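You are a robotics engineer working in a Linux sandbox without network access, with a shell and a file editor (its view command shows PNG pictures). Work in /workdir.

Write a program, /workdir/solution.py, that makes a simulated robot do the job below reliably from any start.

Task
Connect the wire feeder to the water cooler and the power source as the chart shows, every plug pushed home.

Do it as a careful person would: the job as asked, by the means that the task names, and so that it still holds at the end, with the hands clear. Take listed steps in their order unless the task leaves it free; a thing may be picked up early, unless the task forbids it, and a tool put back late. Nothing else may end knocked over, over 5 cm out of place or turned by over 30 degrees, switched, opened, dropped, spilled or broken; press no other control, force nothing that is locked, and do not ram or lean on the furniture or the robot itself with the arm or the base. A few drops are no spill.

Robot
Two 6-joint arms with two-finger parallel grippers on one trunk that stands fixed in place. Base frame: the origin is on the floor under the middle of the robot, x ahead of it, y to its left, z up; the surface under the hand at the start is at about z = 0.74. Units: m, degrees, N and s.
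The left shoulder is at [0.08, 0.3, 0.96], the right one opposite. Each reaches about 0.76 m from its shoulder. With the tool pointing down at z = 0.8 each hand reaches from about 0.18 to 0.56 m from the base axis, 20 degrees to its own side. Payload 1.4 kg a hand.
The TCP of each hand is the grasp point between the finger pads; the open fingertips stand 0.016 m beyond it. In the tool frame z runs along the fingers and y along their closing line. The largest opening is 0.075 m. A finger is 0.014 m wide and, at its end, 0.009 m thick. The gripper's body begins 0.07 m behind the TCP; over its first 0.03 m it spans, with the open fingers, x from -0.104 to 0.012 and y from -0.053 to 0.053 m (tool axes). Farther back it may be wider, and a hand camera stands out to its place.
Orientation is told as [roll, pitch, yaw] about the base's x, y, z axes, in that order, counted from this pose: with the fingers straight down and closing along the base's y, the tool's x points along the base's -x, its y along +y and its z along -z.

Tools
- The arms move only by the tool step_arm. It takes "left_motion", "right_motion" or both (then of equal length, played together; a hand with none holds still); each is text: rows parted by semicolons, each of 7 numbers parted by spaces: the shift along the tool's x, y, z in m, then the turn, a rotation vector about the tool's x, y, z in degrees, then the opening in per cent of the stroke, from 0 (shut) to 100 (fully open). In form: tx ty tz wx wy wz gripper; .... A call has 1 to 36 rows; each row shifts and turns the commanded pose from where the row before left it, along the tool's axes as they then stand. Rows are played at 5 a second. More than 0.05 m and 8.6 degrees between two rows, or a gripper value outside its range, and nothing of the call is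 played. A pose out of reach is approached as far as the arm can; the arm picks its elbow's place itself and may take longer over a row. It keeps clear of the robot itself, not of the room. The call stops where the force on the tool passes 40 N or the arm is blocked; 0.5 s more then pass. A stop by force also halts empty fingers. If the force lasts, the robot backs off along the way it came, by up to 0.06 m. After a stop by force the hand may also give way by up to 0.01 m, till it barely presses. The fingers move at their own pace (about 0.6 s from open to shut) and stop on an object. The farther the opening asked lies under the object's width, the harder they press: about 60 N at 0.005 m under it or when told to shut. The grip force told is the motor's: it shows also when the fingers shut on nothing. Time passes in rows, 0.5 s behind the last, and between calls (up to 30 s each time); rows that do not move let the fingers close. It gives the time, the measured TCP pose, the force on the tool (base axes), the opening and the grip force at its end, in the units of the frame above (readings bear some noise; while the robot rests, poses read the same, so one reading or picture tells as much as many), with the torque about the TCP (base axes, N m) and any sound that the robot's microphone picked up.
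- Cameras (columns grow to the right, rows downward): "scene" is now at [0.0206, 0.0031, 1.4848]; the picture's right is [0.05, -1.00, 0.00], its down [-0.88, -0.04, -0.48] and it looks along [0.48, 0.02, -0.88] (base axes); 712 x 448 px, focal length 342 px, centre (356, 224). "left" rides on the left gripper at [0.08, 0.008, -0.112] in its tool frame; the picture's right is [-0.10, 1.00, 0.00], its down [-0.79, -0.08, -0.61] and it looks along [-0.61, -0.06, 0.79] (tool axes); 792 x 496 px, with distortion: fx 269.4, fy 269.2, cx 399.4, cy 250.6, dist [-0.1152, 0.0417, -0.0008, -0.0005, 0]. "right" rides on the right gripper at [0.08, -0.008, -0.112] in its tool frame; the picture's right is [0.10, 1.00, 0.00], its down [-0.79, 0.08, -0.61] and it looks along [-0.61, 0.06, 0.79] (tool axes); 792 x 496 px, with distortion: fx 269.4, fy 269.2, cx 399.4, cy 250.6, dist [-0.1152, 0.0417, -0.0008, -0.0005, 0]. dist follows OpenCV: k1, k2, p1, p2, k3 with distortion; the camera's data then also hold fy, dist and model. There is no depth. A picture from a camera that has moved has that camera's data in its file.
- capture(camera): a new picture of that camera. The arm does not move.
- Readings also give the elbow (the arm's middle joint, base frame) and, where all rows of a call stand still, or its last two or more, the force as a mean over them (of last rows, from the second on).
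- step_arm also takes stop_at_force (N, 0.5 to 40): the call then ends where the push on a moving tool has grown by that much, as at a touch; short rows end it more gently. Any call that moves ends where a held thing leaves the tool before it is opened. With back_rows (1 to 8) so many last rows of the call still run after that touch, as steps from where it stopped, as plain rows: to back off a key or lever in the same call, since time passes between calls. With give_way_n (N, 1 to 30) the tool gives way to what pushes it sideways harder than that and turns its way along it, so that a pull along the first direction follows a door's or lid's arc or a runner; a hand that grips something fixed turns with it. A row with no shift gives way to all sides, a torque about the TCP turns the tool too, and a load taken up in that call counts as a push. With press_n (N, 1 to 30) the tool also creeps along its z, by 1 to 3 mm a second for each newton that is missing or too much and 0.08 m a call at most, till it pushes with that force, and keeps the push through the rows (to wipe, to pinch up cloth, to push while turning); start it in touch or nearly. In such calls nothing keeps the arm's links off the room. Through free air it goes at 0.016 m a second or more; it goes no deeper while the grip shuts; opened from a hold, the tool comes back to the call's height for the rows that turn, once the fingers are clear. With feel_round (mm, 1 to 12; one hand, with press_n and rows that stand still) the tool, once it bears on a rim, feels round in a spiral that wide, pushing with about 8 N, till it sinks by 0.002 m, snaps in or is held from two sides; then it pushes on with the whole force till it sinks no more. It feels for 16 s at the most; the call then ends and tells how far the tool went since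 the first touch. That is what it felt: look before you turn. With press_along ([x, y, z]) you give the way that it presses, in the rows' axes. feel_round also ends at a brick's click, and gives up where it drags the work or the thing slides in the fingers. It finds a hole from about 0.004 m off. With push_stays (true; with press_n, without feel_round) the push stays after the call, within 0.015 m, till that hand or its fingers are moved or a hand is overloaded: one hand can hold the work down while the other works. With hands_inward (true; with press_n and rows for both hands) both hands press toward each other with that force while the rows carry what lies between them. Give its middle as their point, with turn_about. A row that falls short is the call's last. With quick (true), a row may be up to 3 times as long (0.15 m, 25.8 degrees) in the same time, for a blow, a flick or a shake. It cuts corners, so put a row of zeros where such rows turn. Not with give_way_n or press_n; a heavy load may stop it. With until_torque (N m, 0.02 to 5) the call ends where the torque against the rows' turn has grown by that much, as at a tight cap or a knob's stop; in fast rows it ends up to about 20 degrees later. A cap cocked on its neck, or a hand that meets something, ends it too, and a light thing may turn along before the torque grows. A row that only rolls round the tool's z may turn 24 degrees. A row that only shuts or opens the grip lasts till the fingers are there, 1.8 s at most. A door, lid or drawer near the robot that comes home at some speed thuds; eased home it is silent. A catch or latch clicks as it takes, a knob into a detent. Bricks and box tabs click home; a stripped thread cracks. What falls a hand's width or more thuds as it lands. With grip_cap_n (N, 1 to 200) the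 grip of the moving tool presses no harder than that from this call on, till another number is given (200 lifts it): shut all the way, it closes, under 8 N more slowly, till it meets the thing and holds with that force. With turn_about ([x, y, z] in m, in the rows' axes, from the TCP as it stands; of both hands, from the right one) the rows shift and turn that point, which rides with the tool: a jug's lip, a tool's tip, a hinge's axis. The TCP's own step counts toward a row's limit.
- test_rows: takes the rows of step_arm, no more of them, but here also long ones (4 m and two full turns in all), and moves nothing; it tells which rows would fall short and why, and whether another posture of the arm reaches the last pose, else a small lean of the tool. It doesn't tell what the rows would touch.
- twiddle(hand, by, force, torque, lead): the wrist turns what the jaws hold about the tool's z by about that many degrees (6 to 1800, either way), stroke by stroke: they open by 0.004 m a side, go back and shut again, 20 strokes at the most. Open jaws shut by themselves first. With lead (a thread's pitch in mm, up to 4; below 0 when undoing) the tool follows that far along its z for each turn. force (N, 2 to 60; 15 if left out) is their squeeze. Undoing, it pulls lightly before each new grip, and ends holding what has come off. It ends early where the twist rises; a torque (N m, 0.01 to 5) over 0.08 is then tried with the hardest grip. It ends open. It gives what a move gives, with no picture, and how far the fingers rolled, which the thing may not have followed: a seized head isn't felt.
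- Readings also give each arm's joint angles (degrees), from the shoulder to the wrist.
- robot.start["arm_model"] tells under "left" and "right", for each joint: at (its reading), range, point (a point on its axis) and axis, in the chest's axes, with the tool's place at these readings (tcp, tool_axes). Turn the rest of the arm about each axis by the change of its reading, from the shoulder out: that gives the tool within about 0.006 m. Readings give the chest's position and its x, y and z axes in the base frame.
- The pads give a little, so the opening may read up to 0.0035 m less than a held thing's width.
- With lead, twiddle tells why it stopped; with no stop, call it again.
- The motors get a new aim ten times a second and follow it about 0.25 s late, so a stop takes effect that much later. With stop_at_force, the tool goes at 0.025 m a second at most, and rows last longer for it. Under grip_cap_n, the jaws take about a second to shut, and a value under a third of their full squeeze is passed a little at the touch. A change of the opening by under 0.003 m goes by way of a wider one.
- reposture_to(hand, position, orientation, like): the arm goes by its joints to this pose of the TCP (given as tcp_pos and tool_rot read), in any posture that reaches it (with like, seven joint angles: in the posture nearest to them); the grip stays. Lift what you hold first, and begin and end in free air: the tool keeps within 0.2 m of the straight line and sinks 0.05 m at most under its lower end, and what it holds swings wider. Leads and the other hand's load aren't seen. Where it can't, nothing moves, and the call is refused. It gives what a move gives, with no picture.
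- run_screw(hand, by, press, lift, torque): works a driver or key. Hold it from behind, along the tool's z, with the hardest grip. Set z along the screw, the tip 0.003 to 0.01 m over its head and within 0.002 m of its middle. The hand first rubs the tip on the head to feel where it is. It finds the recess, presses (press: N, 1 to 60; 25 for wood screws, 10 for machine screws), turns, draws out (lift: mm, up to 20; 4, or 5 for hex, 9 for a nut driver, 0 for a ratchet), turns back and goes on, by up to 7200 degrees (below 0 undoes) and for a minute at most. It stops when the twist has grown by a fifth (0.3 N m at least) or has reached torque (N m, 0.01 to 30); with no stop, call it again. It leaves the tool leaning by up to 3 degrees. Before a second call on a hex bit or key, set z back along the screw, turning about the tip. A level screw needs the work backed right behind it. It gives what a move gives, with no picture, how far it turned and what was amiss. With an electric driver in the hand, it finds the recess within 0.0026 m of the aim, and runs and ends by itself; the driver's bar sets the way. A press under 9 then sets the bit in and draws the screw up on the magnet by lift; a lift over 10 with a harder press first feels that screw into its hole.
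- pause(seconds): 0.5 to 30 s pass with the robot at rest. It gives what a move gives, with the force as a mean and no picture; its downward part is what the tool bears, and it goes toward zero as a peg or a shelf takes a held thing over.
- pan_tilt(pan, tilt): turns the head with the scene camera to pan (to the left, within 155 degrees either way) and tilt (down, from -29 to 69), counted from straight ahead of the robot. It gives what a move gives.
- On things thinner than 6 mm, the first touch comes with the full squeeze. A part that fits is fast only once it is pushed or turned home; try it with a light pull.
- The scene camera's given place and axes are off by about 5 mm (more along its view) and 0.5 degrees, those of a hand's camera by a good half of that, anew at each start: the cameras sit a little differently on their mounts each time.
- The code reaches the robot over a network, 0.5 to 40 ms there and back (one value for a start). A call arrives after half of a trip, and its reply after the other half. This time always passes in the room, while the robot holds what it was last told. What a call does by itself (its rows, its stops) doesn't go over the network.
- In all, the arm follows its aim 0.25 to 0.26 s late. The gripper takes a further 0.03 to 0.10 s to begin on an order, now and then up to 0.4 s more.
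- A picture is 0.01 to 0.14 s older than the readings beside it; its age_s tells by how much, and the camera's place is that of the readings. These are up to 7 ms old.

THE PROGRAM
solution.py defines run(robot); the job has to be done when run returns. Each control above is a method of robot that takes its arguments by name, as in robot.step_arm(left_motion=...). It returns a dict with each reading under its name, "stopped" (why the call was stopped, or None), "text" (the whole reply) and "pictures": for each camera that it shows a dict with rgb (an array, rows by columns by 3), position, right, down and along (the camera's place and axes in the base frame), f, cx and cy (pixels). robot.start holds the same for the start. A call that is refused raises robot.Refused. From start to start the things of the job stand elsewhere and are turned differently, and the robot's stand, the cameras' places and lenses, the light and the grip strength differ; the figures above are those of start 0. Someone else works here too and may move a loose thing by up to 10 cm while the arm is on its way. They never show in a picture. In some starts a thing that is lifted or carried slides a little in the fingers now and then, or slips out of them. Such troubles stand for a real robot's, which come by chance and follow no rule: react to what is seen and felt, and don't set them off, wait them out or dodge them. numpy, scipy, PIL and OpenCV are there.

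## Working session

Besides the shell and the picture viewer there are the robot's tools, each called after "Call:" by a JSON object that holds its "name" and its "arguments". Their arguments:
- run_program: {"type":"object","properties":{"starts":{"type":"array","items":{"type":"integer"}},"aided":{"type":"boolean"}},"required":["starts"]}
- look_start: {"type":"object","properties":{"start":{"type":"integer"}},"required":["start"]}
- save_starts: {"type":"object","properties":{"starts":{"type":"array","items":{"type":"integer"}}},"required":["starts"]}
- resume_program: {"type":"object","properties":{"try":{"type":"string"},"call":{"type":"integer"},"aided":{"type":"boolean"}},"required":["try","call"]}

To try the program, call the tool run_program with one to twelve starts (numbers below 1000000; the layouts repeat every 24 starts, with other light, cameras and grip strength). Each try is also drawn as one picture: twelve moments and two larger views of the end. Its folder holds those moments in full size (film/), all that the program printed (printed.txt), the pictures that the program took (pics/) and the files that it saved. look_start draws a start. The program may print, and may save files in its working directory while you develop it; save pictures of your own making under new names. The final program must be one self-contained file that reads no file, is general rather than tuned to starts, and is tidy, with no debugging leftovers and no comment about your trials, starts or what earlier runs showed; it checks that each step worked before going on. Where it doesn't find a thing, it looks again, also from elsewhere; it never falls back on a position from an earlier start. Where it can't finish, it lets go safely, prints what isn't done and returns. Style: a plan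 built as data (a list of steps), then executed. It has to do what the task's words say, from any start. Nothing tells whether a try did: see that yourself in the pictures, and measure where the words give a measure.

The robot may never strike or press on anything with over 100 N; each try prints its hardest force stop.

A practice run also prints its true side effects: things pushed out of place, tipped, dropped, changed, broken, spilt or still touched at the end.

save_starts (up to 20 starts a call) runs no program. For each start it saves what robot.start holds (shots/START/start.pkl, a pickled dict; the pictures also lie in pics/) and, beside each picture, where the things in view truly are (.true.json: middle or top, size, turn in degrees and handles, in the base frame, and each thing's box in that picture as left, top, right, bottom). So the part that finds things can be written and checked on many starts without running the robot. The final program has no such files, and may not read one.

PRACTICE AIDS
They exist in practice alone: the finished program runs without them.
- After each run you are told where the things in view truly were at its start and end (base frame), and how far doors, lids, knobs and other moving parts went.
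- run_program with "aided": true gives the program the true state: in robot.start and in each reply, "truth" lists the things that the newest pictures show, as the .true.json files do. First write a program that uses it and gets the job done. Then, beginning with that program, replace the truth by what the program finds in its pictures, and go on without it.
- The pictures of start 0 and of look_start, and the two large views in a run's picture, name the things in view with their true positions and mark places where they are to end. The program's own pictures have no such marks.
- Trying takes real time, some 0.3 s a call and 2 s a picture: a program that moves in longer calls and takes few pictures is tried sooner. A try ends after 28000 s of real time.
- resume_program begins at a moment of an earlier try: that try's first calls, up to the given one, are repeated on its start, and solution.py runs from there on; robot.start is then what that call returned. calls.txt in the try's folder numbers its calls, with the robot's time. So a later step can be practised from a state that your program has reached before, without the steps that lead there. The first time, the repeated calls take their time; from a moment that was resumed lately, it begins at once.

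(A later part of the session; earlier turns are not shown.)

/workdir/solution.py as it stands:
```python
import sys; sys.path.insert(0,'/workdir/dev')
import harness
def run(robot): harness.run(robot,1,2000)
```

```bash
cd /workdir; cat src/p4_leads.py; cat dev/harness.py; cat dev/build.py
```

```text
# ------------------------------------------------------------------------------ plugs and cables

SPINE_STEP = 0.012


def parts_met(lead, plugs, origin, rays):
    """For each plug pose (at its tip, x ahead) and each ray, the part that it meets first, or -1."""
    start = apply(np.swapaxes(plugs.axes, -1, -2), origin - plugs.at).astype(np.float32)
    ox, oy, oz = start.T[..., None]
    dx, dy, dz = np.moveaxis((np.swapaxes(plugs.axes, -1, -2) @ rays.T).astype(np.float32), 1, 0)
    square = dy * dy + dz * dz
    closest = -(oy * dy + oz * dz) / square
    miss = (oy * dz - oz * dy) ** 2 / square
    nearest, met = np.full(dx.shape, np.inf, np.float32), np.full(dx.shape, -1)
    for index, (front, back, first, last, _) in enumerate(lead.parts):
        half = np.sqrt(np.maximum((((first + last) / 2 * MM) ** 2 - miss) / square, 0))
        a, b = (-front * MM - ox) / dx, (-back * MM - ox) / dx
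        enter = np.maximum(closest - half, np.minimum(a, b))
        hit = (enter < np.minimum(closest + half, np.maximum(a, b))) & (enter < nearest)
        nearest, met = np.where(hit, enter, nearest), np.where(hit, index, met)
    return met


def fit_plug(view, evidence, lead, pose_at, spread, firmness=0.0):
    """Fits a plug's shape, posed by pose_at(x), to the picture. Returns its pose and a match from -1 to 1."""
    guess = pose_at(np.zeros((1, len(spread))))[0]
    room = lead.radius + 2 * spread[1] + 0.002
    uv, _ = view.project(guess.points(grid((-lead.length - 0.016, 0.008), (-room, room), (-room, room))))
    near = np.zeros(view.robot.shape, np.uint8)
    fill_hull(near, uv)
    rows, columns = np.nonzero(near)
    if len(rows) < 20:
        return guess, 0.0
    pick = RANDOM.integers(len(rows), size=2500)
    uv = np.column_stack([columns[pick], rows[pick]]) + RANDOM.uniform(-0.5, 0.5, (len(pick), 2))
    rays = view.rays_at(uv)
    gains = np.array([sample(evidence[part[4]], uv) for part in lead.parts] + [np.zeros(len(uv))])
    area = max(1, (parts_met(lead, guess[None], view.pose.at, rays) >= 0).sum())

    def match(x):
        met = parts_met(lead, pose_at(x), view.pose.at, rays)
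        return 2 * gains[met, np.arange(len(uv))].sum(1) / area

    best, _ = climb(lambda x: match(x) - firmness * np.square(x / spread).sum(1), np.zeros(len(spread)), spread,
                    rounds=8, keep=5, brood=14)
    return pose_at(best[None])[0], float(match(best[None])[0])


def plug_probes(lead):
    """(behind the tip, to the side, toward the camera, weight) of test points on and round a plug, by look."""
    probes = {part[4]: [] for part in lead.parts}
    for front, back, first, last, look in lead.parts:
        radius, body = (first + last) / 2 * MM, first * MM > 0.9 * lead.radius and look == lead.look
        for behind in np.linspace(front + 3, back - 3, 4 if body else 2) * MM:
            probes[look].append((behind, 0, radius, 1 if body else 1.5))
            for way in (-1, 1):
                if body:
                    probes[look].append((behind, way * 0.65 * radius, 0.75 * radius, 1))
                    probes[look].append((behind, way * (radius + 0.004), 0, -0.5))
                elif look == lead.look or front == 0:
                    probes[lead.look].append((behind, way * (radius + 0.005), 0, -0.5))
    probes[lead.look].append((-0.006, 0, 0, -1))
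    return {look: np.array(points) for look, points in probes.items()}


@dataclass
class Sighting:
    """One end of a lead: poses along it from the plug's tip backward, and which of them were seen."""
    plug: Pose
    match: float
    spine: Pose
    behind: np.ndarray
    shown: np.ndarray
    bench: "Bench" = field(repr=False)

    @property
    def credit(self):
        """The match, less something where no cable shows right behind the plug."""
        return self.match - 0.3 * (1 - self.shown[self.behind > 0.085][:8].mean())


class Bench:
    """What one picture shows of the bench top."""

    def __init__(self, view, calibration, seated=()):
        self.view = view
        rays = view.rays(2)
        reach = (TABLE + 0.015 - view.pose.at[2]) / np.minimum(rays[..., 2], -1e-3)
        cooler = calibration.panel("cooler")
        zones = Box(cooler, (-0.40, -0.98, -0.1), (-0.02, WALL, 0.1)), Box(cooler, (-0.1, -0.76, -0.1), (0.16, WALL, 0.1))
        hidden = np.all([zone.distance(view.pose.at + rays * reach[..., None]) > 0 for zone in zones], 0)
        for box in calibration.boxes(seated):
            hidden |= box.hit_by(view.pose.at, rays) < reach
        self.hidden = (view.enlarged(hidden) | view.robot) > 0
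        self.evidence = view.evidence(self.hidden, 0.5)

    def shows(self, look, points):
        """From -1 to 1: whether these points have that look; 0 where they cannot be seen."""
        uv, inside = self.view.project(points)
        return 2 * sample(self.evidence[look], uv) * inside

    def spill(self, look, points):
        """From 0 to 1: whether that look, or one like it, goes on at these points beside a lead."""
        return sample(self.view.looks["neutral" if look in ("dark", "light") else look], self.view.project(points)[0])

    def spots(self, look, height, radius, count):
        """Places on the bench, the thickest patches of that look first."""
        rows, columns = np.nonzero(self.evidence[look] > 0.1)
        if len(rows) == 0:
            return np.zeros((0, 3))
        pick = RANDOM.permutation(len(rows))[:20000]
        rays = self.view.rays_at(np.column_stack([columns[pick], rows[pick]]))
        points = self.view.pose.at + rays * ((height - self.view.pose.at[2]) / np.minimum(rays[:, 2:], -1e-3))
        points = points[np.unique(np.rint(points / 0.005), axis=0, return_index=True)[1]]
        ring = spin(2, np.arange(8) * np.pi / 4)[..., 0]
        inner, outer = (self.shows(look, points[:, None] + k * radius * ring).mean(1) for k in (0.7, 3))
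        return points[np.argsort(0.6 * outer - inner)[:count]]

    def plugs(self, lead):
        """The plugs of this lead that lie in view, as (pose, match), the best first."""
        height, probes = TABLE + lead.radius, plug_probes(lead)
        middle = np.array([-next(part[0] + part[1] for part in lead.parts if part[4] == lead.look) / 2 * MM, 0, 0])

        def pose_at(x):
            return level(x[:, 0], x[:, 1], height, x[:, 2]) @ Pose(-middle, np.eye(3))

        def score(x):
            plugs = pose_at(x)
            aside = unit(np.cross(plugs.ahead, self.view.pose.at - plugs.at))
            frames = Pose(plugs.at, np.stack([-plugs.ahead, aside, np.cross(aside, plugs.ahead)], -1))
            return sum(self.shows(look, frames.points(at[:, :3])) @ at[:, 3] for look, at in probes.items())

        spots = self.spots(lead.look, height, lead.radius, 300)
        starts = np.array([(x, y, heading) for x, y, _ in spots for heading in np.arange(20) * np.pi / 10])
        marks = score(starts) if len(starts) else np.zeros(0)
        found = []
        while len(found) < 3 and (marks > 0).any():
            close = np.linalg.norm(starts[:, :2] - starts[np.argmax(marks), :2], axis=1) < 0.03
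            x, _ = climb(score, starts[close], [0.003, 0.003, 6 * DEG], rounds=5)
            marks[close | (np.linalg.norm(starts[:, :2] - x[:2], axis=1) < 0.03)] = -1
            plug, match = fit_plug(self.view, self.evidence, lead, lambda d: pose_at(x + d),
                                   np.array([0.002, 0.002, 3 * DEG]), 0.001)
            flanks = grid(-lead.length * np.array([0.1, 0.4, 0.7, 1]), np.array([-1, 1]) * (lead.radius + 0.01), [0])
            found.append((plug, match - self.spill(lead.look, plug.points(flanks)).mean()))
        found.sort(key=lambda plug: -plug[1])
        middles = [plug.points([middle])[0] for plug, _ in found]
        return [found[i] for i in range(len(found))
                if all(np.linalg.norm(middles[i] - better) > 0.035 for better in middles[:i])]

    def trace(self, lead, start, length):
        """Follows a cable along the x of the start pose. Returns poses along it and how well each shows."""
        height, side = TABLE + lead.cable_radius, lead.cable_radius + 0.007
        paths = np.array([[[start.at[0], start.at[1], start.heading, 0, 0]]])
        marks = np.zeros(1)
        bends = np.arange(-4, 5) * 5 * DEG
        for _ in range(round(length / SPINE_STEP)):
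            parent, bend = np.repeat(np.arange(len(paths)), len(bends)), np.tile(bends, len(paths))
            x, y, heading, last_bend, _ = paths[parent, -1].T
            heading = heading + bend
            step = level(x + SPINE_STEP * np.cos(heading), y + SPINE_STEP * np.sin(heading), height, heading)
            shown = self.shows(lead.look, step.points([(-0.006, 0, 0), (0, 0.002, 0), (0, -0.002, 0)])).mean(1)
            spill = self.spill(lead.look, step.points([(0, side, 0), (0, -side, 0)])).max(1)
            shown = np.where(shown > 0, shown * (1 - 0.9 * spill), np.maximum(shown, -0.5))
            marks = marks[parent] + shown - 2 * bend ** 2 - 2 * (bend - last_bend) ** 2
            paths = np.concatenate([paths[parent], np.column_stack([step.at[:, :2], heading, bend, shown])[:, None]], 1)
            order = np.argsort(-marks)
            cells = np.rint(paths[order, -1, :3] / [0.003, 0.003, 8 * DEG])
            keep = order[np.sort(np.unique(cells, axis=0, return_index=True)[1])[:120]]
            paths, marks = paths[keep], marks[keep]
        x, y, heading, _, shown = paths[0, 1:].T
        return level(x, y, height, heading), shown

    def sighting(self, lead, plug, match):
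        """A plug in view with the cable behind it."""
        rear = plug @ level(-lead.length, 0, 0, np.pi)
        cable, shown = self.trace(lead, rear, CABLE_LENGTH)
        on_plug = np.arange(lead.pin + 0.014, lead.length - 0.004, 0.008)
        spine = level(*np.vstack([plug.at - on_plug[:, None] * plug.ahead, cable.at]).T,
                      np.r_[np.full(len(on_plug), plug.heading), cable.heading + np.pi])
        behind = np.r_[on_plug, lead.length + SPINE_STEP * np.arange(1, len(shown) + 1)]
        return Sighting(plug, match, spine, behind, np.r_[np.ones(len(on_plug)), shown] > 0.3, self)

    def lost_ends(self, lead):
        """Where a cable in view passes out of sight, each taken as an end with its plug just beyond."""
        spots = self.spots(lead.look, TABLE + lead.cable_radius, lead.cable_radius, 300)
        if len(spots) < 10:
            return []
        index, heading = grid(np.arange(len(spots)), np.arange(18) * np.pi / 18).T
        seeds = level(*spots[index.astype(int)].T, heading)
        shown = self.shows(lead.look, seeds.points(grid(np.arange(-0.03, 0.031, 0.006), (-0.011, 0, 0.011), [0])))
        seed = seeds[np.argmax(shown.reshape(len(index), -1, 3).mean(1) @ [-0.5, 1, -0.5])]
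        ends = []
        for way in (0, np.pi):
            cable, shown = self.trace(lead, seed @ level(0, 0, 0, way), CABLE_LENGTH)
            last = np.argmax(np.cumsum(shown - 0.15))
            end = self.sighting(lead, cable[last] @ level(lead.length + 0.01, 0, 0, 0), 0.0)
            end.shown &= end.behind > lead.length
            if end.shown.sum() > 6:
                ends.append(end)
        return ends

    def plug_near(self, lead, plug):
        """The plug that lies about where it is expected, and its match."""
        middle = level(lead.length / 2, 0, 0, 0)
        return fit_plug(self.view, self.evidence, lead, lambda x: plug @ middle.inverse() @ level(x[:, 0], x[:, 1], 0, x[:, 2]) @ middle,
                        np.array([0.006, 0.006, 4 * DEG]), 0.01)

    def cable_near(self, lead, pose):
        """The stretch of cable that lies nearest to where it is expected, and how well it shows."""
        along = np.linspace(-0.025, 0.025, 9)

        def pose_at(x):
            return pose @ level(0, x[:, 0], 0, x[:, 1])

        def score(x):
            stretch = pose_at(x)
            on = self.shows(lead.look, stretch.points(grid(along, np.array([-0.7, 0, 0.7]) * lead.cable_radius, [0])))
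            beside = self.spill(lead.look, stretch.points(grid(along, np.array([-2, 2]) * lead.cable_radius, [0])))
            return on.mean(1) - beside.mean(1) - 4 * np.abs(x[:, 0])

        x, shown = climb(score, grid(np.arange(-0.03, 0.031, 0.002), np.arange(-24, 25, 8) * DEG), [0.001, 3 * DEG], 4)
        return pose_at(x[None])[0], shown

    def clutter(self, lead, poses, radius):
        """From 0 to 1: how much of other leads lies where the fingers would come down beside these poses."""
        aside = (np.asarray(radius)[..., None] + [0.005, 0.010])[..., None] * [-1, 1]
        local = np.stack(np.broadcast_arrays(np.array([-0.006, 0.002, 0.01])[:, None, None], aside[..., None, :, :], 0), -1)
        points = poses.points(local.reshape(local.shape[:-4] + (-1, 3)))
        points[..., 2] = TABLE + 0.006
        looks = {other.look for other in LEADS.values()} - {lead.look}
        return np.minimum(3 * np.max([self.shows(look, points) for look in looks], 0).clip(0).mean(-1), 1)


"""dev harness: logs calls, snapshots the job; solution.py sets options and calls run"""
import sys,pickle,time,copy,functools,traceback,io,builtins
sys.path.insert(0,'/workdir/dev')
import sol; from sol import *
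np.set_printoptions(precision=4,suppress=True,linewidth=200)
class Proxy:
    def __init__(s,robot,n=0):
        s.r=robot; s.start=robot.start; s.Refused=robot.Refused; s.n=n; s.log=[]; s.last=robot.start; s.truth=robot.start.get('truth')
    def __getattr__(s,name):
        if name.startswith('__'): raise AttributeError(name)
        def call(**kw):
            r=getattr(s.r,name)(**kw); s.n+=1
            if 'time_s' in r: s.last=r
            if 'truth' in r and name=='capture': s.truth=r['truth']
            s.log.append((s.n,name,kw,{k:v for k,v in r.items() if k!='pictures'}))
            for l in r['text'].split('\n'):
                if l and not l.startswith(('left_','right_','time_s','chest','head','truth','left joints','right joints','picture','stops so')) and name!='capture': say('   |',l[:120])
            return r
        return call
P=None; LOG=[None]; FAIL=[]
def say(*a):
    if LOG[0] is None: LOG[0]=open('log.txt','w')
    print(f'[{P.n} {P.last["time_s"]:.0f}s]',*a,file=LOG[0],flush=True)
def told(*a): say('!!',*a); FAIL.append(a)
class Pk(pickle.Pickler):
    def persistent_id(s,o):
        if o is P: return 'robot'
        if isinstance(o,(Bench,View)): return 'none'
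class Un(pickle.Unpickler):
    def persistent_load(s,i): return P if i=='robot' else None
def snap(job,tag,extra=None):
    with open(f'snap_{P.n:03d}_{tag}.pkl','wb') as f: Pk(f).dump((job,extra))
def load(f): return Un(open(f,'rb')).load()
def wrap(cls,name,before=None,after=None):
    f=getattr(cls,name)
    def g(self,*a,**k):
        if before: before(self,*a,**k)
        r=f(self,*a,**k)
        if after: after(self,r,*a,**k)
        return r
    setattr(cls,name,g)
def tplug(colour,near):
    c=[t for t in (P.truth or []) if t['name']==colour+' plug' and 'centre' in t]
    return min(c,key=lambda t:np.linalg.norm(np.array(t['centre'])-near)) if c else None
def cmp(colour,plug):
    c=plug.at-plug.ahead*LEADS[colour].length/2; t=tplug(colour,c)
    return '' if t is None else "T(%.0f %.1f %.1f)"%tuple((np.array(t['centre'])-c)@plug.axes*1e3)+f" tilt {t['tilt']}"
def fr(p):
    q=JOB[0].calibration.panel('feeder').inverse()@p; return f'{-q.at[0]*100:.0f}/{q.at[1]*100:+.0f}@{q.heading/DEG:.0f}'
def hs(h): return f"{h.side[0].upper()} {fr(h.spine)}{' MOVE '+fr(h.place) if h.place else ''} s{h.behind*1e3:.0f} l{h.lean/DEG:.0f} r{h.roll/DEG:.0f} m{h.merit*1e3:.0f} match {h.sighting.match:.2f}"
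VERB=[0]
def hooks():
    sol.print=told
    wrap(Job,'choose_hold',after=lambda j,h,*a:say('hold',hs(h),cmp(h.colour,h.sighting.plug)))
    wrap(Job,'aim_again',after=lambda j,h,h0:say('aimed' if h is not h0 else 'BLIND',np.round((h0.spine.inverse()@h.spine).at[:2]*1e3,1),f'{(h.spine.heading-h0.spine.heading)/DEG:.1f}',cmp(h.colour,h.spine@level(h.behind,0,0,0)) if not h.place else ''))
    def grip(b,r,side,o):
        if o==0:
            j=JOB[0]; e=j.hold.tools_at(j.hold.spine)[0].inverse()@j.tool(side); say('shut',b.opening[side],'F',b.force[side],'tool err',np.round((j.tool(side).at-j.hold.tools_at(j.hold.spine)[0].at)@j.hold.spine.axes*1e3,1),np.round(turn_vector(e.axes)/DEG,1))
    wrap(Body,'set_grip',after=grip)
    def lk(j,v,cam,*a,**k):
        if cam!='scene':
            d=j.drift[cam]; t=j.calibration.true_tool(cam,j.body.read[cam])
            if VERB[0]>1 or not v.anchored: say('look',cam,v.anchored,'drift',np.round(((d@t).at-t.at)*1e3,1),np.round(turn_vector(d.axes)/DEG,2),np.round(j.calibration.state[Calibration.SLOTS[cam]][:6]/DEG,1))
        elif not v.anchored or min(v.shares)<0.5: say('look scene',v.anchored,np.round(v.shares,2))
        snap(j,'look',(cam,v.pose))
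    wrap(Job,'look',after=lk)
    def ph(j,side,lead,mouth,held): snap(j,'push',(side,lead,mouth,held)); PUSH[:]=[side,mouth,held]; say('push roll',round(np.arcsin(mouth.axes[2,1])/DEG),'held',np.round((nominal_plug(lead,j.hold.roll).inverse()@held).at*1e3,1),cmp(j.hold.colour,j.tool(side)@held))
    def done(*a):
        if TIPS: say('   tips',''.join(TIPS))
        PUSH.clear(); TIPS.clear()
    wrap(Job,'push_home',before=ph,after=done)
    def pl(b,r,side,*a,**k):
        if PUSH and JOB[0].hold is not None and (VERB[0] or b.heard):
            t=PUSH[1].inverse()@JOB[0].tool(side)@PUSH[2]; TIPS.append('(%.1f %.1f %.1f %.0fN)'%(*((JOB[0].tool(side)@PUSH[2]).at-PUSH[1].at)@spin(2,PUSH[1].heading)*1e3,-b.force[side]@PUSH[1].ahead))
    wrap(Body,'play',after=pl)
    wrap(Job,'clear_hands',before=done)
    wrap(Job,'get_bearings',after=lambda j,r:say('arms',j.arms,'mounted',j.mounted))
    def cn(j,colour,m):
        if (colour,m) not in j.seated: say('==',colour,m,f'real {time.time()-T0:.0f}')
    def ch(j,colour,m):
        snap(j,'step',(colour,m))
        if time.time()-T0>LIMIT[0]: raise TimeoutError
    wrap(Job,'choose_hold',before=ch)
    wrap(Job,'connect',before=cn)
    wrap(Job,'__init__',after=lambda j,*a:JOB.__setitem__(0,j))
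JOB=[None];TIPS=[];PUSH=[];T0=time.time();LIMIT=[1e9]
def start(robot,resume=None,verbose=0):
    global P
    VERB[0]=verbose; hooks()
    P=Proxy(robot,int(resume.split('snap_')[1].split('_')[0]) if resume else 0)
    if resume: JOB[0],extra=load(resume); return JOB[0],extra
    return None,None
def judge(job):
    P.capture(camera='scene'); out=[]
    for colour,lead in LEADS.items():
        for m,_ in CHART[colour]:
            s=job.calibration.socket(m,colour); c=s.at+s.ahead*(lead.pin-lead.length/2); t=tplug(colour,c)
            e=None if t is None else (np.array(t['centre'])-c)@s.axes*1e3
            ok=e is not None and np.abs(e).max()<5; say('end',colour,m,(colour,m) in job.seated,None if e is None else e.round(1))
            if not ok or (colour,m) not in job.seated: out.append(colour+'/'+m[0])
    return out
def run(robot,verbose=1,limit=1200):
    LIMIT[0]=limit; start(robot,None,verbose)
    try: sol.run(P)
    except TimeoutError: print('TIMEOUT')
    except Exception: traceback.print_exc(file=LOG[0]); print(traceback.format_exc()[-400:])
    finally:
        miss=judge(JOB[0]) if P.truth else '?'; print('seated',len(JOB[0].seated),'missing',miss,'setbacks',len(FAIL),f'real {time.time()-T0:.0f} cpu {time.process_time():.0f}'); finish()
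def finish(): pickle.dump(P.log,open('log.pkl','wb'))
import glob,sys
src=''.join(open(f).read() for f in sorted(glob.glob('/workdir/src/p*.py'))).rstrip('\n')+'\n'
open('/workdir/dev/sol.py','w').write(src)
if 'final' in sys.argv: open('/workdir/solution.py','w').write(src)
```

```bash
cd /workdir; cat src/p3_calib.py; cat src/p2_view.py
```

```text
# ------------------------------------------------------------------------------ machines and calibration


def panel_edges(design):
    """The dark-to-bright edges on a front panel, as pairs of points in the panel's frame."""
    def circle(u, v, radius, count):
        angle = 2 * np.pi * (np.arange(count)[:, None] + [0, 0.01]) / count
        return on_panel(np.stack([u + radius * np.cos(angle), v + radius * np.sin(angle)], -1))

    def line(*corners):
        return outline(on_panel(corners), 8 * MM)

    across, low, high = design.screws
    edges = [circle(u, v, RING_RADIUS / MM, 24) for u, v in design.sockets.values()]
    edges += [circle(u, v, 3.3, 8) for u in (-across, across) for v in (low, high)]
    edges += [line((a, c), (b, c), (b, d), (a, d), (a, c)) for a, b, c, d in design.prints]
    a, b, c, _ = design.band
    edges.append(line((a, c), (b, c)))
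    if design.paint:
        edges.append(line((a, c), (b, c), (b, -39), (a, -39), (a, c))[round((b - a) / 8):])
    return np.vstack(edges)


def panel_probes(design, from_above):
    """Points on a machine, in its panel's frame, by the look that they have."""
    probes = {look: [] for look in ("blue", "red", "green", "ink", "paper")}
    for colour, place in design.sockets.items():
        if colour != "grey":
            probes[colour if colour != "black" else "ink"] += list(on_panel(place + grid((-9, 9), (-9, 9))))
    a, b, c, d = design.band
    probes["ink"] += list(on_panel(grid(np.linspace(a + 6, b - 6, 6), [c + 3, d - 3])))
    probes["paper"] += list(on_panel(grid(np.linspace(a + 15, b - 15, 5), [-29])))
    probes["paper"] += list(on_panel(grid([a + 8, b - 8], [30, 70])))
    if from_above and design.paint:
        half = design.width / 2 - 0.02
        probes[design.paint] += list(grid((0.02, 0.08, 0.14), (-half, half), [design.top - SOCKET_ROW]))
    return {look: np.array(points) for look, points in probes.items() if points}


EDGES = {name: panel_edges(design) for name, design in MACHINES.items()}


def machine_match(view, name, evidence, panels):
    """How much the picture looks like a machine with its panel at these poses in the camera's frame."""
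    total = 0
    for look, points in panel_probes(MACHINES[name], view.camera == "scene").items():
        uv, inside = view.pixels(panels.points(points))
        total = total + (sample(evidence[look], uv) * inside).sum(-1)
    return total


class Calibration:
    """A Kalman filter for the machines' places and for the errors of the cameras and the joints.

    An arm's errors are those of its six joints, and that of its hand's place in the first posture.
    """

    SLOTS = {"cooler": slice(0, 3), "feeder": slice(3, 6), "power": slice(6, 9), "scene": slice(9, 15),
             "left": slice(15, 24), "right": slice(24, 33)}
    MACHINE_SPREAD = [0.02, 0.02, 5 * DEG]
    SCENE_SPREAD = [0.004, 0.004, 0.008, 0.6 * DEG, 0.6 * DEG, 0.6 * DEG]
    ARM_SAG = [0, 0.5 * DEG, 0.7 * DEG, 0, 0, 0, 0.001, 0, -0.002]
    ARM_SPREAD = [0.5 * DEG, 0.5 * DEG, 0.6 * DEG, 3 * DEG, 2 * DEG, 3.5 * DEG, 0.003, 0.003, 0.003]
    ARM_TILT = spin(1, -0.9 * DEG)
    PICTURE_SPREAD = [0.0012] * 3 + [0.35 * DEG] * 3
    MOUNT_SPREAD = np.array([0.003, 0.003, 0.005, 0.2 * DEG, 0.2 * DEG, 0.2 * DEG])

    def __init__(self, first_tools, mounts):
        self.first_tool = dict(first_tools)
        self.first_joints = {side: backward(side, tool) for side, tool in first_tools.items()}
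        self.told_mount, self.mount = dict(mounts), dict(mounts)
        self.state = np.r_[np.zeros(15), self.ARM_SAG * 2]
        self.covariance = np.diag(np.square(self.MACHINE_SPREAD * 3 + self.SCENE_SPREAD + self.ARM_SPREAD * 2))

    def panel(self, name, state=None):
        x, y, heading = (self.state if state is None else state)[self.SLOTS[name]]
        return level(x, y, SOCKET_ROW, heading)

    def socket(self, name, colour):
        """The socket's mouth; x points into it."""
        return self.panel(name) @ Pose(on_panel(MACHINES[name].sockets[colour]), np.eye(3))

    def stand(self, side, state=None):
        """The frame in which an arm's model holds."""
        error = (self.state if state is None else state)[self.SLOTS[side]]
        hand = forward(side, self.first_joints[side] + error[:6]).at
        return Pose(self.first_tool[side].at + error[6:] - self.ARM_TILT @ hand, self.ARM_TILT)

    def true_joints(self, side, read, state=None):
        return backward(side, read) + (self.state if state is None else state)[self.SLOTS[side]][:6]

    def read_joints(self, side, q):
        return q - self.state[self.SLOTS[side]][:6]

    def tool(self, side, q, state=None):
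        return self.stand(side, state) @ forward(side, q)

    def joints(self, side, tool):
        return backward(side, self.stand(side).inverse() @ tool)

    def true_tool(self, side, read, state=None):
        return self.tool(side, self.true_joints(side, read, state), state)

    def read_tool(self, side, tool):
        return forward(side, self.read_joints(side, self.joints(side, tool)))

    def balls(self, side, q, opening):
        centres, radii = arm_balls(side, q, opening)
        return self.stand(side).points(centres), radii

    def camera(self, view, state=None):
        side = view.camera
        if side == "scene":
            return view.read.nudged((self.state if state is None else state)[self.SLOTS[side]])
        return self.true_tool(side, view.read @ self.told_mount[side].inverse(), state) @ self.mount[side]

    def fit_mount(self, view, opening):
        """Finds where a hand's camera really sits from the outline of its open fingers."""
        finger = outline(FINGER_OUTLINE + [0, opening / 2, 0], 3.5 * MM)
        edges = np.vstack([finger[:, ::-1], finger * [1, -1, 1]])
        told = self.told_mount[view.camera]

        def edges_at(x):
            mount = told.nudged(x)
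            return (edges - mount.at) @ mount.axes

        fits = [fit_edges(view, edges_at, np.diag(self.MOUNT_SPREAD ** -2), np.r_[x, y, 0, 0, 0, 0], (8, 6, 4, 3, 2))
                for x, y in grid((-0.002, 0.002), (-0.002, 0.002))]
        x, _, matched, _ = max(fits, key=lambda fit: fit[2])
        if matched > 0.6 * len(edges):
            self.mount[view.camera] = told.nudged(x)
        return matched > 0.6 * len(edges)

    def find_machines(self, view):
        """Looks anew, in the head camera's picture, for each machine that is not where it is thought to be."""
        evidence = view.evidence(view.robot, 0.2)
        into_camera = view.pose.inverse()
        shares = []
        for name, way in (("feeder", 0), ("cooler", 1), ("power", -1)):
            def panel_at(x):
                return into_camera @ level(x[..., 0], x[..., 1], SOCKET_ROW, x[..., 2])

            def score(x):
                return machine_match(view, name, evidence, panel_at(x))

            def fitted(place):
                x, _, matched, _ = fit_edges(view, lambda x: panel_at(place + x).points(EDGES[name]),
                                             np.diag(np.power(self.MACHINE_SPREAD, -2)), np.zeros(3), (4, 3, 2, 2), view.robot)
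                return matched / len(EDGES[name]), place + x

            slot = self.SLOTS[name]
            share = fitted(self.state[slot])[0]
            if share < 0.6:
                starts = self.places_beside_feeder(name, way) if way else grid(
                    np.arange(0.2, 0.75, 0.012), np.arange(-0.55, 0.55, 0.015), np.arange(-60, 61, 8) * DEG)
                best = starts[np.argsort(-score(starts))[:60]]
                guesses = [climb(score, some, [0.008, 0.008, 3 * DEG])[0] for some in (best, *best[::12])]
                better, place = max(map(fitted, guesses), key=lambda fit: fit[0])
                if better > 1.2 * share:
                    share, self.state[slot] = better, place
                    self.covariance[slot], self.covariance[:, slot] = 0, 0
                    self.covariance[slot, slot] = np.diag(np.square(self.MACHINE_SPREAD))
            shares.append(share)
        return shares

    def places_beside_feeder(self, name, way):
        feeder = self.panel("feeder")
        apart = (MACHINES["feeder"].width + MACHINES[name].width) / 2
        near = grid(np.arange(-0.12, 0.12, 0.008), way * (apart + np.arange(0, 0.18, 0.008)), np.arange(-24, 25, 4) * DEG)
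        return np.column_stack([feeder.points(near * [1, 1, 0])[:, :2], near[:, 2] + feeder.heading])

    def update(self, view, hidden, wide=False):
        """Fits the panels in a picture. On success the picture's pose and the calibration are corrected."""
        spread = np.array(self.PICTURE_SPREAD) * (0.3 if view.camera == "scene" else 3 if wide else 1)
        prior = np.diag(np.r_[np.zeros(33), spread ** 2])
        prior[:33, :33] = self.covariance
        view.pose = self.camera(view)
        shown = {}
        for name, edges in EDGES.items():
            panel = self.panel(name)
            facing = unit(panel.points(edges[:, 0]) - view.pose.at) @ panel.ahead > 0.2
            shown[name] = edges[facing & (view.project(panel.points(edges[:, 0]))[1] | wide)]
        if sum(len(edges) for edges in shown.values()) < 40:
            return False

        def camera_at(x):
            return self.camera(view, self.state + x[:33]).nudged(x[33:])

        def edges_at(x):
            back = camera_at(x).inverse()
            return np.vstack([(back @ self.panel(name, self.state + x[:33])).points(edges)
                              for name, edges in shown.items()])

        start = self.rough_fit(view, camera_at, prior) if wide else np.zeros(39)
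        spans = (4, 3, 3, 2, 2) if view.camera == "scene" else (10, 8, 6, 4, 3, 2, 2)
        x, information, matched, visible = fit_edges(view, edges_at, np.linalg.inv(prior), start, spans, hidden)
        if matched < max(30, 0.4 * visible) or x @ np.linalg.solve(prior, x) > 60:
            return False
        view.pose = camera_at(x)
        self.state = self.state + x[:33]
        self.covariance = np.linalg.inv(information)[:33, :33] + np.diag([0.0003 ** 2] * 33)
        return True

    def rough_fit(self, view, camera_at, prior):
        """A first guess for update from the panels' colours, while the joints' errors are still unknown."""
        back = view.pose.inverse()
        changes = [back @ camera_at(1e-5 * e) for e in np.eye(39)]
        slope = np.array([np.r_[change.at, turn_vector(change.axes)] for change in changes]).T / 1e-5
        root = np.linalg.cholesky(slope @ prior @ slope.T)
        evidence = view.evidence(view.robot, 0.2)

        def score(x):
            cameras = view.pose.nudged(x @ root.T).inverse()
            return (sum(machine_match(view, name, evidence, cameras @ self.panel(name)) for name in MACHINES)
                    - 0.3 * (x ** 2).sum(1))

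        best, _ = climb(score, 1.3 * RANDOM.normal(size=(3000, 6)), 0.35, rounds=9, brood=40)
        return prior @ slope.T @ np.linalg.solve(root.T, best)

    def boxes(self, seated):
        """The machines with their handles and knobs, and the plugs that sit in them."""
        boxes = []
        for colour, name in seated:
            lead = LEADS[colour]
            boxes.append(Box(self.socket(name, colour), (lead.pin - lead.length, -lead.radius, -lead.radius),
                             (0, lead.radius, lead.radius)))
        for name, design in MACHINES.items():
            panel, half, top = self.panel(name), design.width / 2, design.top - SOCKET_ROW
            boxes.append(Box(panel, (0, -half, -0.1), (design.depth, half, top)))
            boxes.append(Box(panel, (0.04, -0.015, top), (design.depth - 0.04, 0.015, top + 0.045)))
            for knob in on_panel(design.knobs) if design.knobs else ():
                boxes.append(Box(panel, knob - [0.022, 0.017, 0.017], knob + [0, 0.017, 0.017]))
        return boxes


# ------------------------------------------------------------------------------ pictures

# Corners (mm, tool frame, from the pad) of the two convex pieces of a finger, and of the gripper.
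FINGER_PIECES = MM * np.array([
    [(-7, 0, 14), (6, 0, 15), (6, 3, 15), (-7, 3, 14), (-26, 0, -14), (7, 0, -14), (7, 7, -14), (-26, 7, -14)],
    [(-26, 0, -14), (7, 0, -14), (7, 7, -14), (-26, 7, -14), (-55, 0, -56), (9, 0, -56), (9, 26, -56), (-55, 26, -56)]])
GRIPPER_PIECES = MM * np.array([grid((-60, 8), (-46, 46), (-86, -66)), grid((-75, -14), (-32, 32), (-170, -84))])
FINGER_OUTLINE = MM * np.array([(-38.5, 0, -32), (-7, 0, 13.8), (6, 0, 14.6), (6, 2.7, 14.6), (7, 6.9, -13.6),
                                (7.5, 18.2, -42)])
RANDOM = np.random.default_rng(0)


def sample(image, uv):
    uv = np.asarray(uv, np.float32)
    flat = uv.reshape(-1, 2)
    rows = np.resize(flat, (-(-len(flat) // 1024), 1024, 2))
    out = cv2.remap(image, rows, None, cv2.INTER_LINEAR, borderMode=cv2.BORDER_REPLICATE)
    return out.reshape((-1,) + image.shape[2:])[:len(flat)].reshape(uv.shape[:-1] + image.shape[2:])


def ramp(value, low, high):
    return np.clip((value - low) / (high - low), 0, 1)


def smooth(image, reach):
    small = cv2.resize(image, None, fx=0.25, fy=0.25, interpolation=cv2.INTER_AREA)
    return cv2.resize(cv2.GaussianBlur(small, (0, 0), reach / 4), image.shape[::-1])


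def fill_hull(mask, uv, value=1):
    hull = cv2.convexHull(np.rint(np.clip(uv, -4000, 4000) * 16).astype(np.int32))
    cv2.fillConvexPoly(mask, hull, value, cv2.LINE_8, 4)


class View:
    """A picture with its camera's lens and pose (x right, y down, z along the view)."""

    def __init__(self, camera, picture):
        self.camera = camera
        self.rgb = np.asarray(picture["rgb"], np.float32)
        self.size = np.array(self.rgb.shape[1::-1])
        self.focal = np.array([picture["f"], picture.get("fy", picture["f"])])
        self.centre = np.array([picture["cx"], picture["cy"]]) - 0.5
        self.lens = np.array(picture.get("dist", np.zeros(5)), float)
        axes = np.array([picture["right"], picture["down"], picture["along"]], float).T
        self.read = self.pose = Pose(np.array(picture["position"], float), Rotation.from_matrix(axes).as_matrix())
        self.shade = cv2.GaussianBlur(np.log(self.rgb.min(2) + 25), (0, 0), 0.7)
        self.robot = np.zeros(self.rgb.shape[:2], np.uint8)
        self.looks = {}

    def pixels(self, local):
        """Where points given in the camera's frame fall, and whether that is inside the picture."""
        flat = local[..., :2] / np.maximum(local[..., 2:], 0.005)
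        r2 = np.minimum((flat ** 2).sum(-1, keepdims=True), 5)
        k1, k2, p1, p2 = self.lens[:4]
        skew = np.array([p2, p1])
        bent = flat * (1 + k1 * r2 + k2 * r2 ** 2 + 2 * (flat @ skew)[..., None]) + skew * r2
        uv = bent * self.focal + self.centre
        return uv, (local[..., 2] > 0.02) & (uv > 2).all(-1) & (uv < self.size - 3).all(-1)

    def project(self, points):
        return self.pixels((points - self.pose.at) @ self.pose.axes)

    def rays_at(self, uv):
        matrix = np.array([[self.focal[0], 0, self.centre[0]], [0, self.focal[1], self.centre[1]], [0, 0, 1]])
        flat = cv2.undistortPoints(np.asarray(uv, float).reshape(-1, 1, 2), matrix, self.lens).reshape(uv.shape)
        return np.concatenate([flat, np.ones_like(flat[..., :1])], -1) @ self.pose.axes.T

    def rays(self, step):
        """The direction of every step-th pixel's ray."""
        return self.rays_at(np.dstack(np.meshgrid(*((np.arange(n // step) + 0.5) * step - 0.5 for n in self.size))))

    def enlarged(self, small):
        return cv2.resize(small.astype(np.uint8), tuple(int(n) for n in self.size), interpolation=cv2.INTER_NEAREST)

    def mark_hand(self, mount, opening):
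        """Marks the pixels that the camera's own gripper covers."""
        finger = FINGER_PIECES + [0, opening / 2, 0]
        for piece in [*finger, *(finger * [1, -1, 1]), *GRIPPER_PIECES]:
            fill_hull(self.robot, self.pixels((piece - mount.at) @ mount.axes)[0])

    def mark_balls(self, centres, radii):
        local = (centres - self.pose.at) @ self.pose.axes
        for uv, depth, radius in zip(self.pixels(local)[0], local[:, 2], radii):
            if depth > 0.05 and np.abs(uv).max() < 2000:
                cv2.circle(self.robot, (int(uv[0]), int(uv[1])), int(self.focal[0] * radius / depth), 1, -1)

    def mark_trunk(self):
        rays = self.rays(2)
        self.robot |= self.enlarged(np.any([box.hit_by(self.pose.at, rays) < np.inf for box in TRUNK[:2]], 0))

    def classify(self):
        """For each look a map from 0 to 1, judged against the colour of the wooden bench."""
        logs = np.log(cv2.GaussianBlur(self.rgb, (0, 0), 0.6) + 10)
        tint = np.dstack([logs[..., 0] - logs[..., 1], logs[..., 2] - logs[..., 1], logs[..., 1]])
        rays = self.rays(4)
        ground = self.pose.at + rays * ((TABLE - self.pose.at[2]) / np.minimum(rays[..., 2:], -1e-3))
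        near = (np.hypot(ground[..., 0] - 0.3, ground[..., 1]) < 0.55) & (self.robot[2::4, 2::4] == 0)
        bench = tint[2::4, 2::4][near if near.sum() > 200 else self.robot[2::4, 2::4] == 0]
        wood = np.array([0.17, -0.28, 5.0])
        for width in (0.15, 0.1, 0.06):
            close = np.hypot(*(bench - wood)[:, :2].T) < width
            if close.sum() > 20:
                wood = np.median(bench[close], 0)
        red, blue, bright = np.moveaxis(tint - wood.astype(np.float32), -1, 0)
        woody = ramp(np.hypot(red, blue), 0.17, 0.08)
        reach = self.focal[0] * (0.025 if self.camera == "scene" else 0.06)
        bright = bright - smooth(bright * woody ** 4, reach) / (smooth(woody ** 4, reach) + 0.01)
        speck = cv2.getStructuringElement(cv2.MORPH_ELLIPSE, (5, 5))
        bluish = ramp(blue - 0.5 * red, 0.38, 0.72) * ramp(red, -0.1, -0.25)
        colourless = ramp(np.hypot(red + 0.1, blue - 0.15), 0.3, 0.2) * ramp(cv2.dilate(bluish, speck), 0.7, 0.3)
        neutral = colourless * ramp(blue - red - 0.25 * np.minimum(bright + 0.2, 0), 0.07, 0.22)
        dark = cv2.morphologyEx(ramp(bright, -0.05, -0.3) * neutral, cv2.MORPH_CLOSE, speck)
        self.looks = {
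            "red": ramp(red, 0.2, 0.6) * ramp(blue, -0.45, -0.2),
            "green": ramp(red + 0.5 * blue, -0.2, -0.55) * ramp(red, -0.2, -0.45) * ramp(blue, 0.2, 0.0),
            "blue": bluish,
            "brass": ramp(blue, -0.08, -0.3) * ramp(np.abs(red), 0.45, 0.25),
            "light": neutral * (1 - dark),
            "dark": neutral * dark,
            "neutral": neutral,
            "wood": woody * ramp(bright, -0.9, -0.55),
        }
        contrast = self.shade - smooth(self.shade, reach)
        self.looks.update(paper=ramp(contrast, -0.05, 0.2), ink=ramp(contrast, -0.05, -0.4))

    def evidence(self, hidden, doubt):
        """For each look, a map that is positive where a pixel has it and 0 where it is hidden."""
        return {look: np.where(hidden, np.float32(0), share - doubt) for look, share in self.looks.items()}


def climb(score, starts, spread, rounds=7, keep=12, brood=25):
    """Searches for the highest score, from many starts and then ever closer round the best."""
    crowd = np.atleast_2d(starts)
    for shrink in 0.65 ** np.arange(rounds):
        best = crowd[np.argsort(-score(crowd))[:keep]]
        young = np.repeat(best, brood * keep // len(best), 0)
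        crowd = np.vstack([best, young + shrink * RANDOM.normal(size=young.shape) * spread])
    marks = score(crowd)
    return crowd[np.argmax(marks)], marks.max()


def outline(corners, step):
    """Points along a line through the corners, each with a second one a little farther on."""
    points = []
    for a, b in zip(corners[:-1], corners[1:]):
        count = max(1, round(np.linalg.norm(b - a) / step))
        at = a + (np.arange(count)[:, None] + 0.5) / count * (b - a)
        points.append(np.stack([at, at + 0.01 * step * unit(b - a)], 1))
    return np.vstack(points)


def edge_normals(view, edges):
    """The edges' pixels, the normals from their dark side to their bright side, and which are in view."""
    uv, inside = view.pixels(edges)
    along = unit(uv[:, 1] - uv[:, 0] + 1e-12)
    return uv[:, 0], np.stack([-along[:, 1], along[:, 0]], -1), inside[:, 0]


def fit_edges(view, edges_at, information, x, spans, hidden=None):
    """Finds the x that lays the model edges_at(x) on the picture's edges; x's prior is about zero.

    Returns x, the information on it, and the numbers of edge points that match and that are in view.
    """
    for span in spans:
        uv, normal, usable = edge_normals(view, edges_at(x))
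        if hidden is not None:
            usable &= sample(hidden, uv) == 0
        offsets = np.arange(-span - 1, span + 1.01, 0.5)
        profile = sample(view.shade, uv[:, None] + normal[:, None] * offsets[:, None])
        rise, offsets = profile[:, 2:] - profile[:, :-2], offsets[2:-2]
        peak = np.argmax(rise[:, 1:-1] * np.exp(-0.5 * (offsets / span) ** 2), 1)
        before, top, after = (rise[np.arange(len(uv)), peak + k] for k in range(3))
        found = usable & (top > 0.04) & (top >= before) & (top >= after)
        shift = offsets[peak] + 0.25 * (before - after) / np.minimum(before - 2 * top + after, -1e-6)

        def misfit(at):
            return (((view.pixels(edges_at(at)[:, 0])[0] - uv) * normal).sum(1) - shift)[found]

        error = misfit(x)
        slope = np.stack([(misfit(x + 1e-5 * e) - error) / 1e-5 for e in np.eye(len(x))], 1)
        for _ in range(4):
            weight = 0.5 / (1 + (error / (0.4 * span)) ** 2) ** 2
            total = information + slope.T @ (slope * weight[:, None])
            step = np.linalg.solve(total, -slope.T @ (weight * error) - information @ x)
            x, error = x + step, error + slope @ step
    return x, total, int((np.abs(error) < 0.9).sum()), int(usable.sum())
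```

View /workdir/runs/020_start12/pics/000_scene.png

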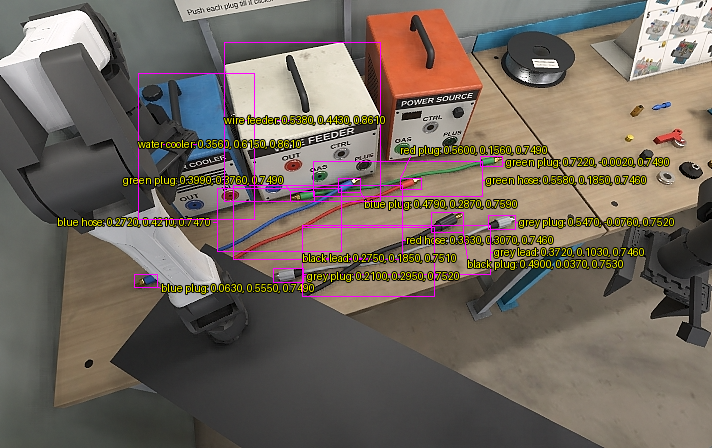

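```bash
cd /workdir; cat dev/pl.py; echo ------; cat dev/reach.py; echo -----; cat dev/lay.py; python3 dev/lay.py | head -60
```

```text
"""offline: first hold for every lead in every saved layout"""
import sys; sys.path.insert(0,'/workdir/dev')
from e1 import *
import harness as H, pickle, time
class R:
    Refused=Exception
for n in map(int,sys.argv[1:]):
    r=R(); r.start=pickle.load(open(f'/workdir/shots/{n}/start.pkl','rb')); job=Job(r); H.JOB[0]=job; job.arms=list(SIDES)
    v=job.look('scene',r.start['pictures']['scene']); b=Bench(v,job.calibration); job.benches=lambda:[b]
    for s in SIDES: job.body.read[s]=forward(s,PARKED)
    out=[]
    for c in CHART:
        job.lay_outs=0; t=time.time()
        try: h=job.choose_hold(c,'feeder'); out.append(c[:3]+' '+H.hs(h).split(' m')[0])
        except Setback as e: out.append(c[:3]+' '+str(e))
    print(n,' | '.join(out),f'{time.time()-t:.1f}s')
------
import sys; sys.path.insert(0,'/workdir/dev')
from e1 import *
import pickle
for n in range(24):
    class R: pass
    r=R(); r.start=pickle.load(open(f'/workdir/shots/{n}/start.pkl','rb')); job=Job(r); C=job.calibration; C.find_machines(job.view('scene',r.start['pictures']['scene']))
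    for s in SIDES: job.body.read[s]=forward(s,PARKED+np.array([-70*SIDES[s],0,0,0,0,0])*DEG)
    F=C.panel('feeder'); s=f'{n:2d} F {F.at[0]:.2f} {F.at[1]:+.2f} {F.heading/DEG:+3.0f} |'
    for side,c,m in [('left','black','feeder'),('left','grey','feeder'),('left','green','feeder'),('right','red','feeder'),('right','blue','feeder'),('right','black','feeder'),('right','black','power'),('right','grey','power'),('right','green','power'),('left','blue','cooler'),('left','red','cooler')]:
        mouth,gap=plugging_pose(job.room(side),LEADS[c],C.socket(m,c),nominal_plug(LEADS[c]))
        s+=f' {side[0].upper()}{c[:4]}/{m[0]} {max(gap*1e3,-9):2.0f} {np.arcsin(mouth.axes[2,1])/DEG:+3.0f}'
    print(s)
-----
import sys; sys.path.insert(0,'/workdir/dev')
from e1 import *
for n in range(24):
    st=true_state(n); T={}
    for cam in('scene','left','right'):
        for t in truth(n,cam): T[(t['name'],tuple(np.round(t.get('centre',[0]),2)))]=t
    import pickle
    class R: pass
    r=R(); r.start=pickle.load(open(f'/workdir/shots/{n}/start.pkl','rb')); job=Job(r); C=job.calibration; C.find_machines(job.view('scene',r.start['pictures']['scene']))
    F=C.panel('feeder'); I=F.inverse(); s=f'{n:2d} F {F.at[0]:.2f} {F.at[1]:+.2f} {F.heading/DEG:+3.0f} |'
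    for m in('cooler','power'):
        p=I@C.panel(m); s+=f' {-p.at[0]*100:+2.0f} {p.at[1]*100:+3.0f} {p.heading/DEG:+3.0f} |'
    for c in('blue','green','red','grey','black'):
        ps=sorted([I.points([k[1]])[0] for k in T if k[0]==c+' plug'],key=lambda p:-p[1]); s+=' '+c[:2]+' '+' '.join(f'{-p[0]*100:.0f}/{p[1]*100:+.0f}' for p in ps)
    print(s)
 0 F 0.50 +0.05  +1 | +6 +25  -2 | +5 -28 -17 | bl 12/+35 13/-15 gr 16/+8 19/-42 re 14/+39 20/-10 gr 26/+7 26/-43 bl 32/+23 34/-30
 1 F 0.51 -0.03  +1 | +1 +27  -1 | +2 -28  -0 | bl 8/+38 7/-11 gr 14/+15 16/-35 re 14/+30 18/-19 gr 21/+23 21/-27 bl 26/+29 28/-23
 2 F 0.48 -0.12  -0 | +0 +25  +2 | -1 -30 -12 | bl 1/+41 3/-8 gr 12/+10 12/-40 re 11/+37 16/-13 gr 18/+13 18/-38 bl 20/+26 24/-26
 3 F 0.46 -0.01  +2 | -3 +26  -2 | -4 -26 -21 | bl 13/+31 2/-17 gr 16/+48 6/-1 re 4/+23 21/-24 gr 16/+25 13/-25 bl 23/+14 24/-38
 4 F 0.54 -0.06  +1 | -0 +27  -1 | +1 -27 -11 | bl 11/+37 2/-12 gr 4/+11 9/-38 re 17/+31 10/-19 gr 20/+8 17/-42 bl 24/+18 26/-34
 5 F 0.48 -0.07  -0 | +0 +25  -1 | -1 -26 -17 | bl 8/+35 5/-14 gr 2/+19 10/-30 re 17/+33 16/-16 gr 19/+10 15/-40 bl 23/+20 23/-33
 6 F 0.52 +0.08  +3 | +4 +26  -3 | +6 -26  -8 | bl 4/+42 5/-8 gr 6/+9 16/-41 re 24/+34 17/-16 gr 2/+9 25/-34 bl 28/+20 29/-33
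 7 F 0.54 +0.04  -3 | -1 +26  -1 | -0 -28  +5 | bl 13/+45 5/-4 gr 12/+9 3/-41 re 17/+28 13/-21 gr 20/+10 18/-41 bl 26/+19 23/-34
 8 F 0.53 +0.01  +0 | -2 +25  +3 | -4 -28  -7 | bl 4/+36 4/-13 gr 21/+20 5/-27 re 11/+29 13/-21 gr 8/+10 22/-39 bl 25/+29 22/-23
 9 F 0.48 -0.02  +3 | -1 +26  -3 | +0 -27 -17 | bl 8/+49 5/-2 gr 11/+10 13/-40 re 17/+35 14/-14 gr 18/+16 19/-34 bl 23/+16 25/-36
10 F 0.53 -0.07  -1 | -2 +27  +1 | -3 -28  -3 | bl 2/+7 11/-42 gr 11/+15 3/-34 re 14/+31 26/-16 gr 19/+23 13/-27 bl 24/+14 23/-38
11 F 0.54 -0.07  +3 | -1 +26  -4 | +2 -26  -6 | bl -3/+44 4/-5 gr 1/+20 10/-28 re 14/+28 6/-21 gr 18/+16 21/-34 bl 25/+17 26/-35
12 F 0.45 +0.36 +45 | -1 +25  +1 | -1 -28  -8 | bl 14/+42 3/-7 gr 2/+5 7/-44 re 15/+27 7/-21 gr 21/+13 24/-38 bl 20/-25
13 F 0.53 +0.03  -4 | +3 +25  +6 | +2 -28  -1 | bl 9/+41 6/-9 gr 11/+13 13/-37 re 18/+32 15/-18 gr 22/+13 18/-37 bl 26/+28 24/-24
14 F 0.45 +0.03  +1 | -0 +26  -1 | +0 -28  +1 | bl 4/+29 7/-21 gr 4/+4 7/-46 re 16/+34 14/-15 gr 20/+14 24/-36 bl 18/+25 15/-27
15 F 0.53 -0.07  -0 | -2 +26  -1 | +1 -28  +4 | bl 15/+48 1/-0 gr 9/+13 8/-37 re 3/+21 8/-28 gr 19/+21 13/-29 bl 25/+14 22/-38
16 F 0.54 -0.07  +3 | -2 +26  -2 | -1 -27  -3 | bl 3/+31 9/-19 gr 12/+15 11/-34 re 17/+48 16/-1 gr 16/+14 21/-36 bl 26/+30 27/-22
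17 F 0.49 -0.02  -2 | +2 +25  +6 | -6 -28 -13 | bl 4/+47 6/-2 gr 12/+16 2/-33 re 12/+40 17/-9 gr 21/+15 18/-35 bl 27/+19 24/-33
18 F 0.50 -0.06  +0 | +0 +26  -0 | +1 -29  -6 | bl -3/+44 9/-4 gr 13/+16 10/-34 re 14/+29 14/-20 gr 23/+18 18/-31 bl 25/+28 26/-24
19 F 0.51 +0.09  +1 | +3 +25  -1 | +1 -28  -2 | bl -4/+48 7/+0 gr 15/+11 12/-39 re 17/+32 15/-17 gr 23/+18 19/-33 bl 24/+28 28/-24
20 F 0.48 -0.07  +1 | +0 +24  +1 | -0 -27 -13 | bl -3/+47 2/-3 gr 10/+16 7/-34 re 13/+32 13/-17 gr 20/+22 16/-28 bl 25/+26 24/-26
21 F 0.54 -0.06  -1 | +2 +25  +1 | -2 -27  +2 | bl 9/+35 3/-15 gr 4/+7 6/-42 re 14/+42 13/-7 gr 22/+11 16/-39 bl 24/+28 23/-24
22 F 0.48 +0.04  -5 | +6 +25  +2 | -0 -29  +1 | bl 16/+37 6/-13 gr 12/+7 11/-41 re 20/+21 15/-28 gr 14/+8 29/-40 bl 36/+25 2/-14
23 F 0.54 -0.10  -4 | +3 +25  +4 | -11 -34  -9 | bl 1/+45 6/-4 gr 11/+9 6/-40 re 15/+41 17/-8 gr 22/+17 17/-33 bl 24/+29 23/-24
```

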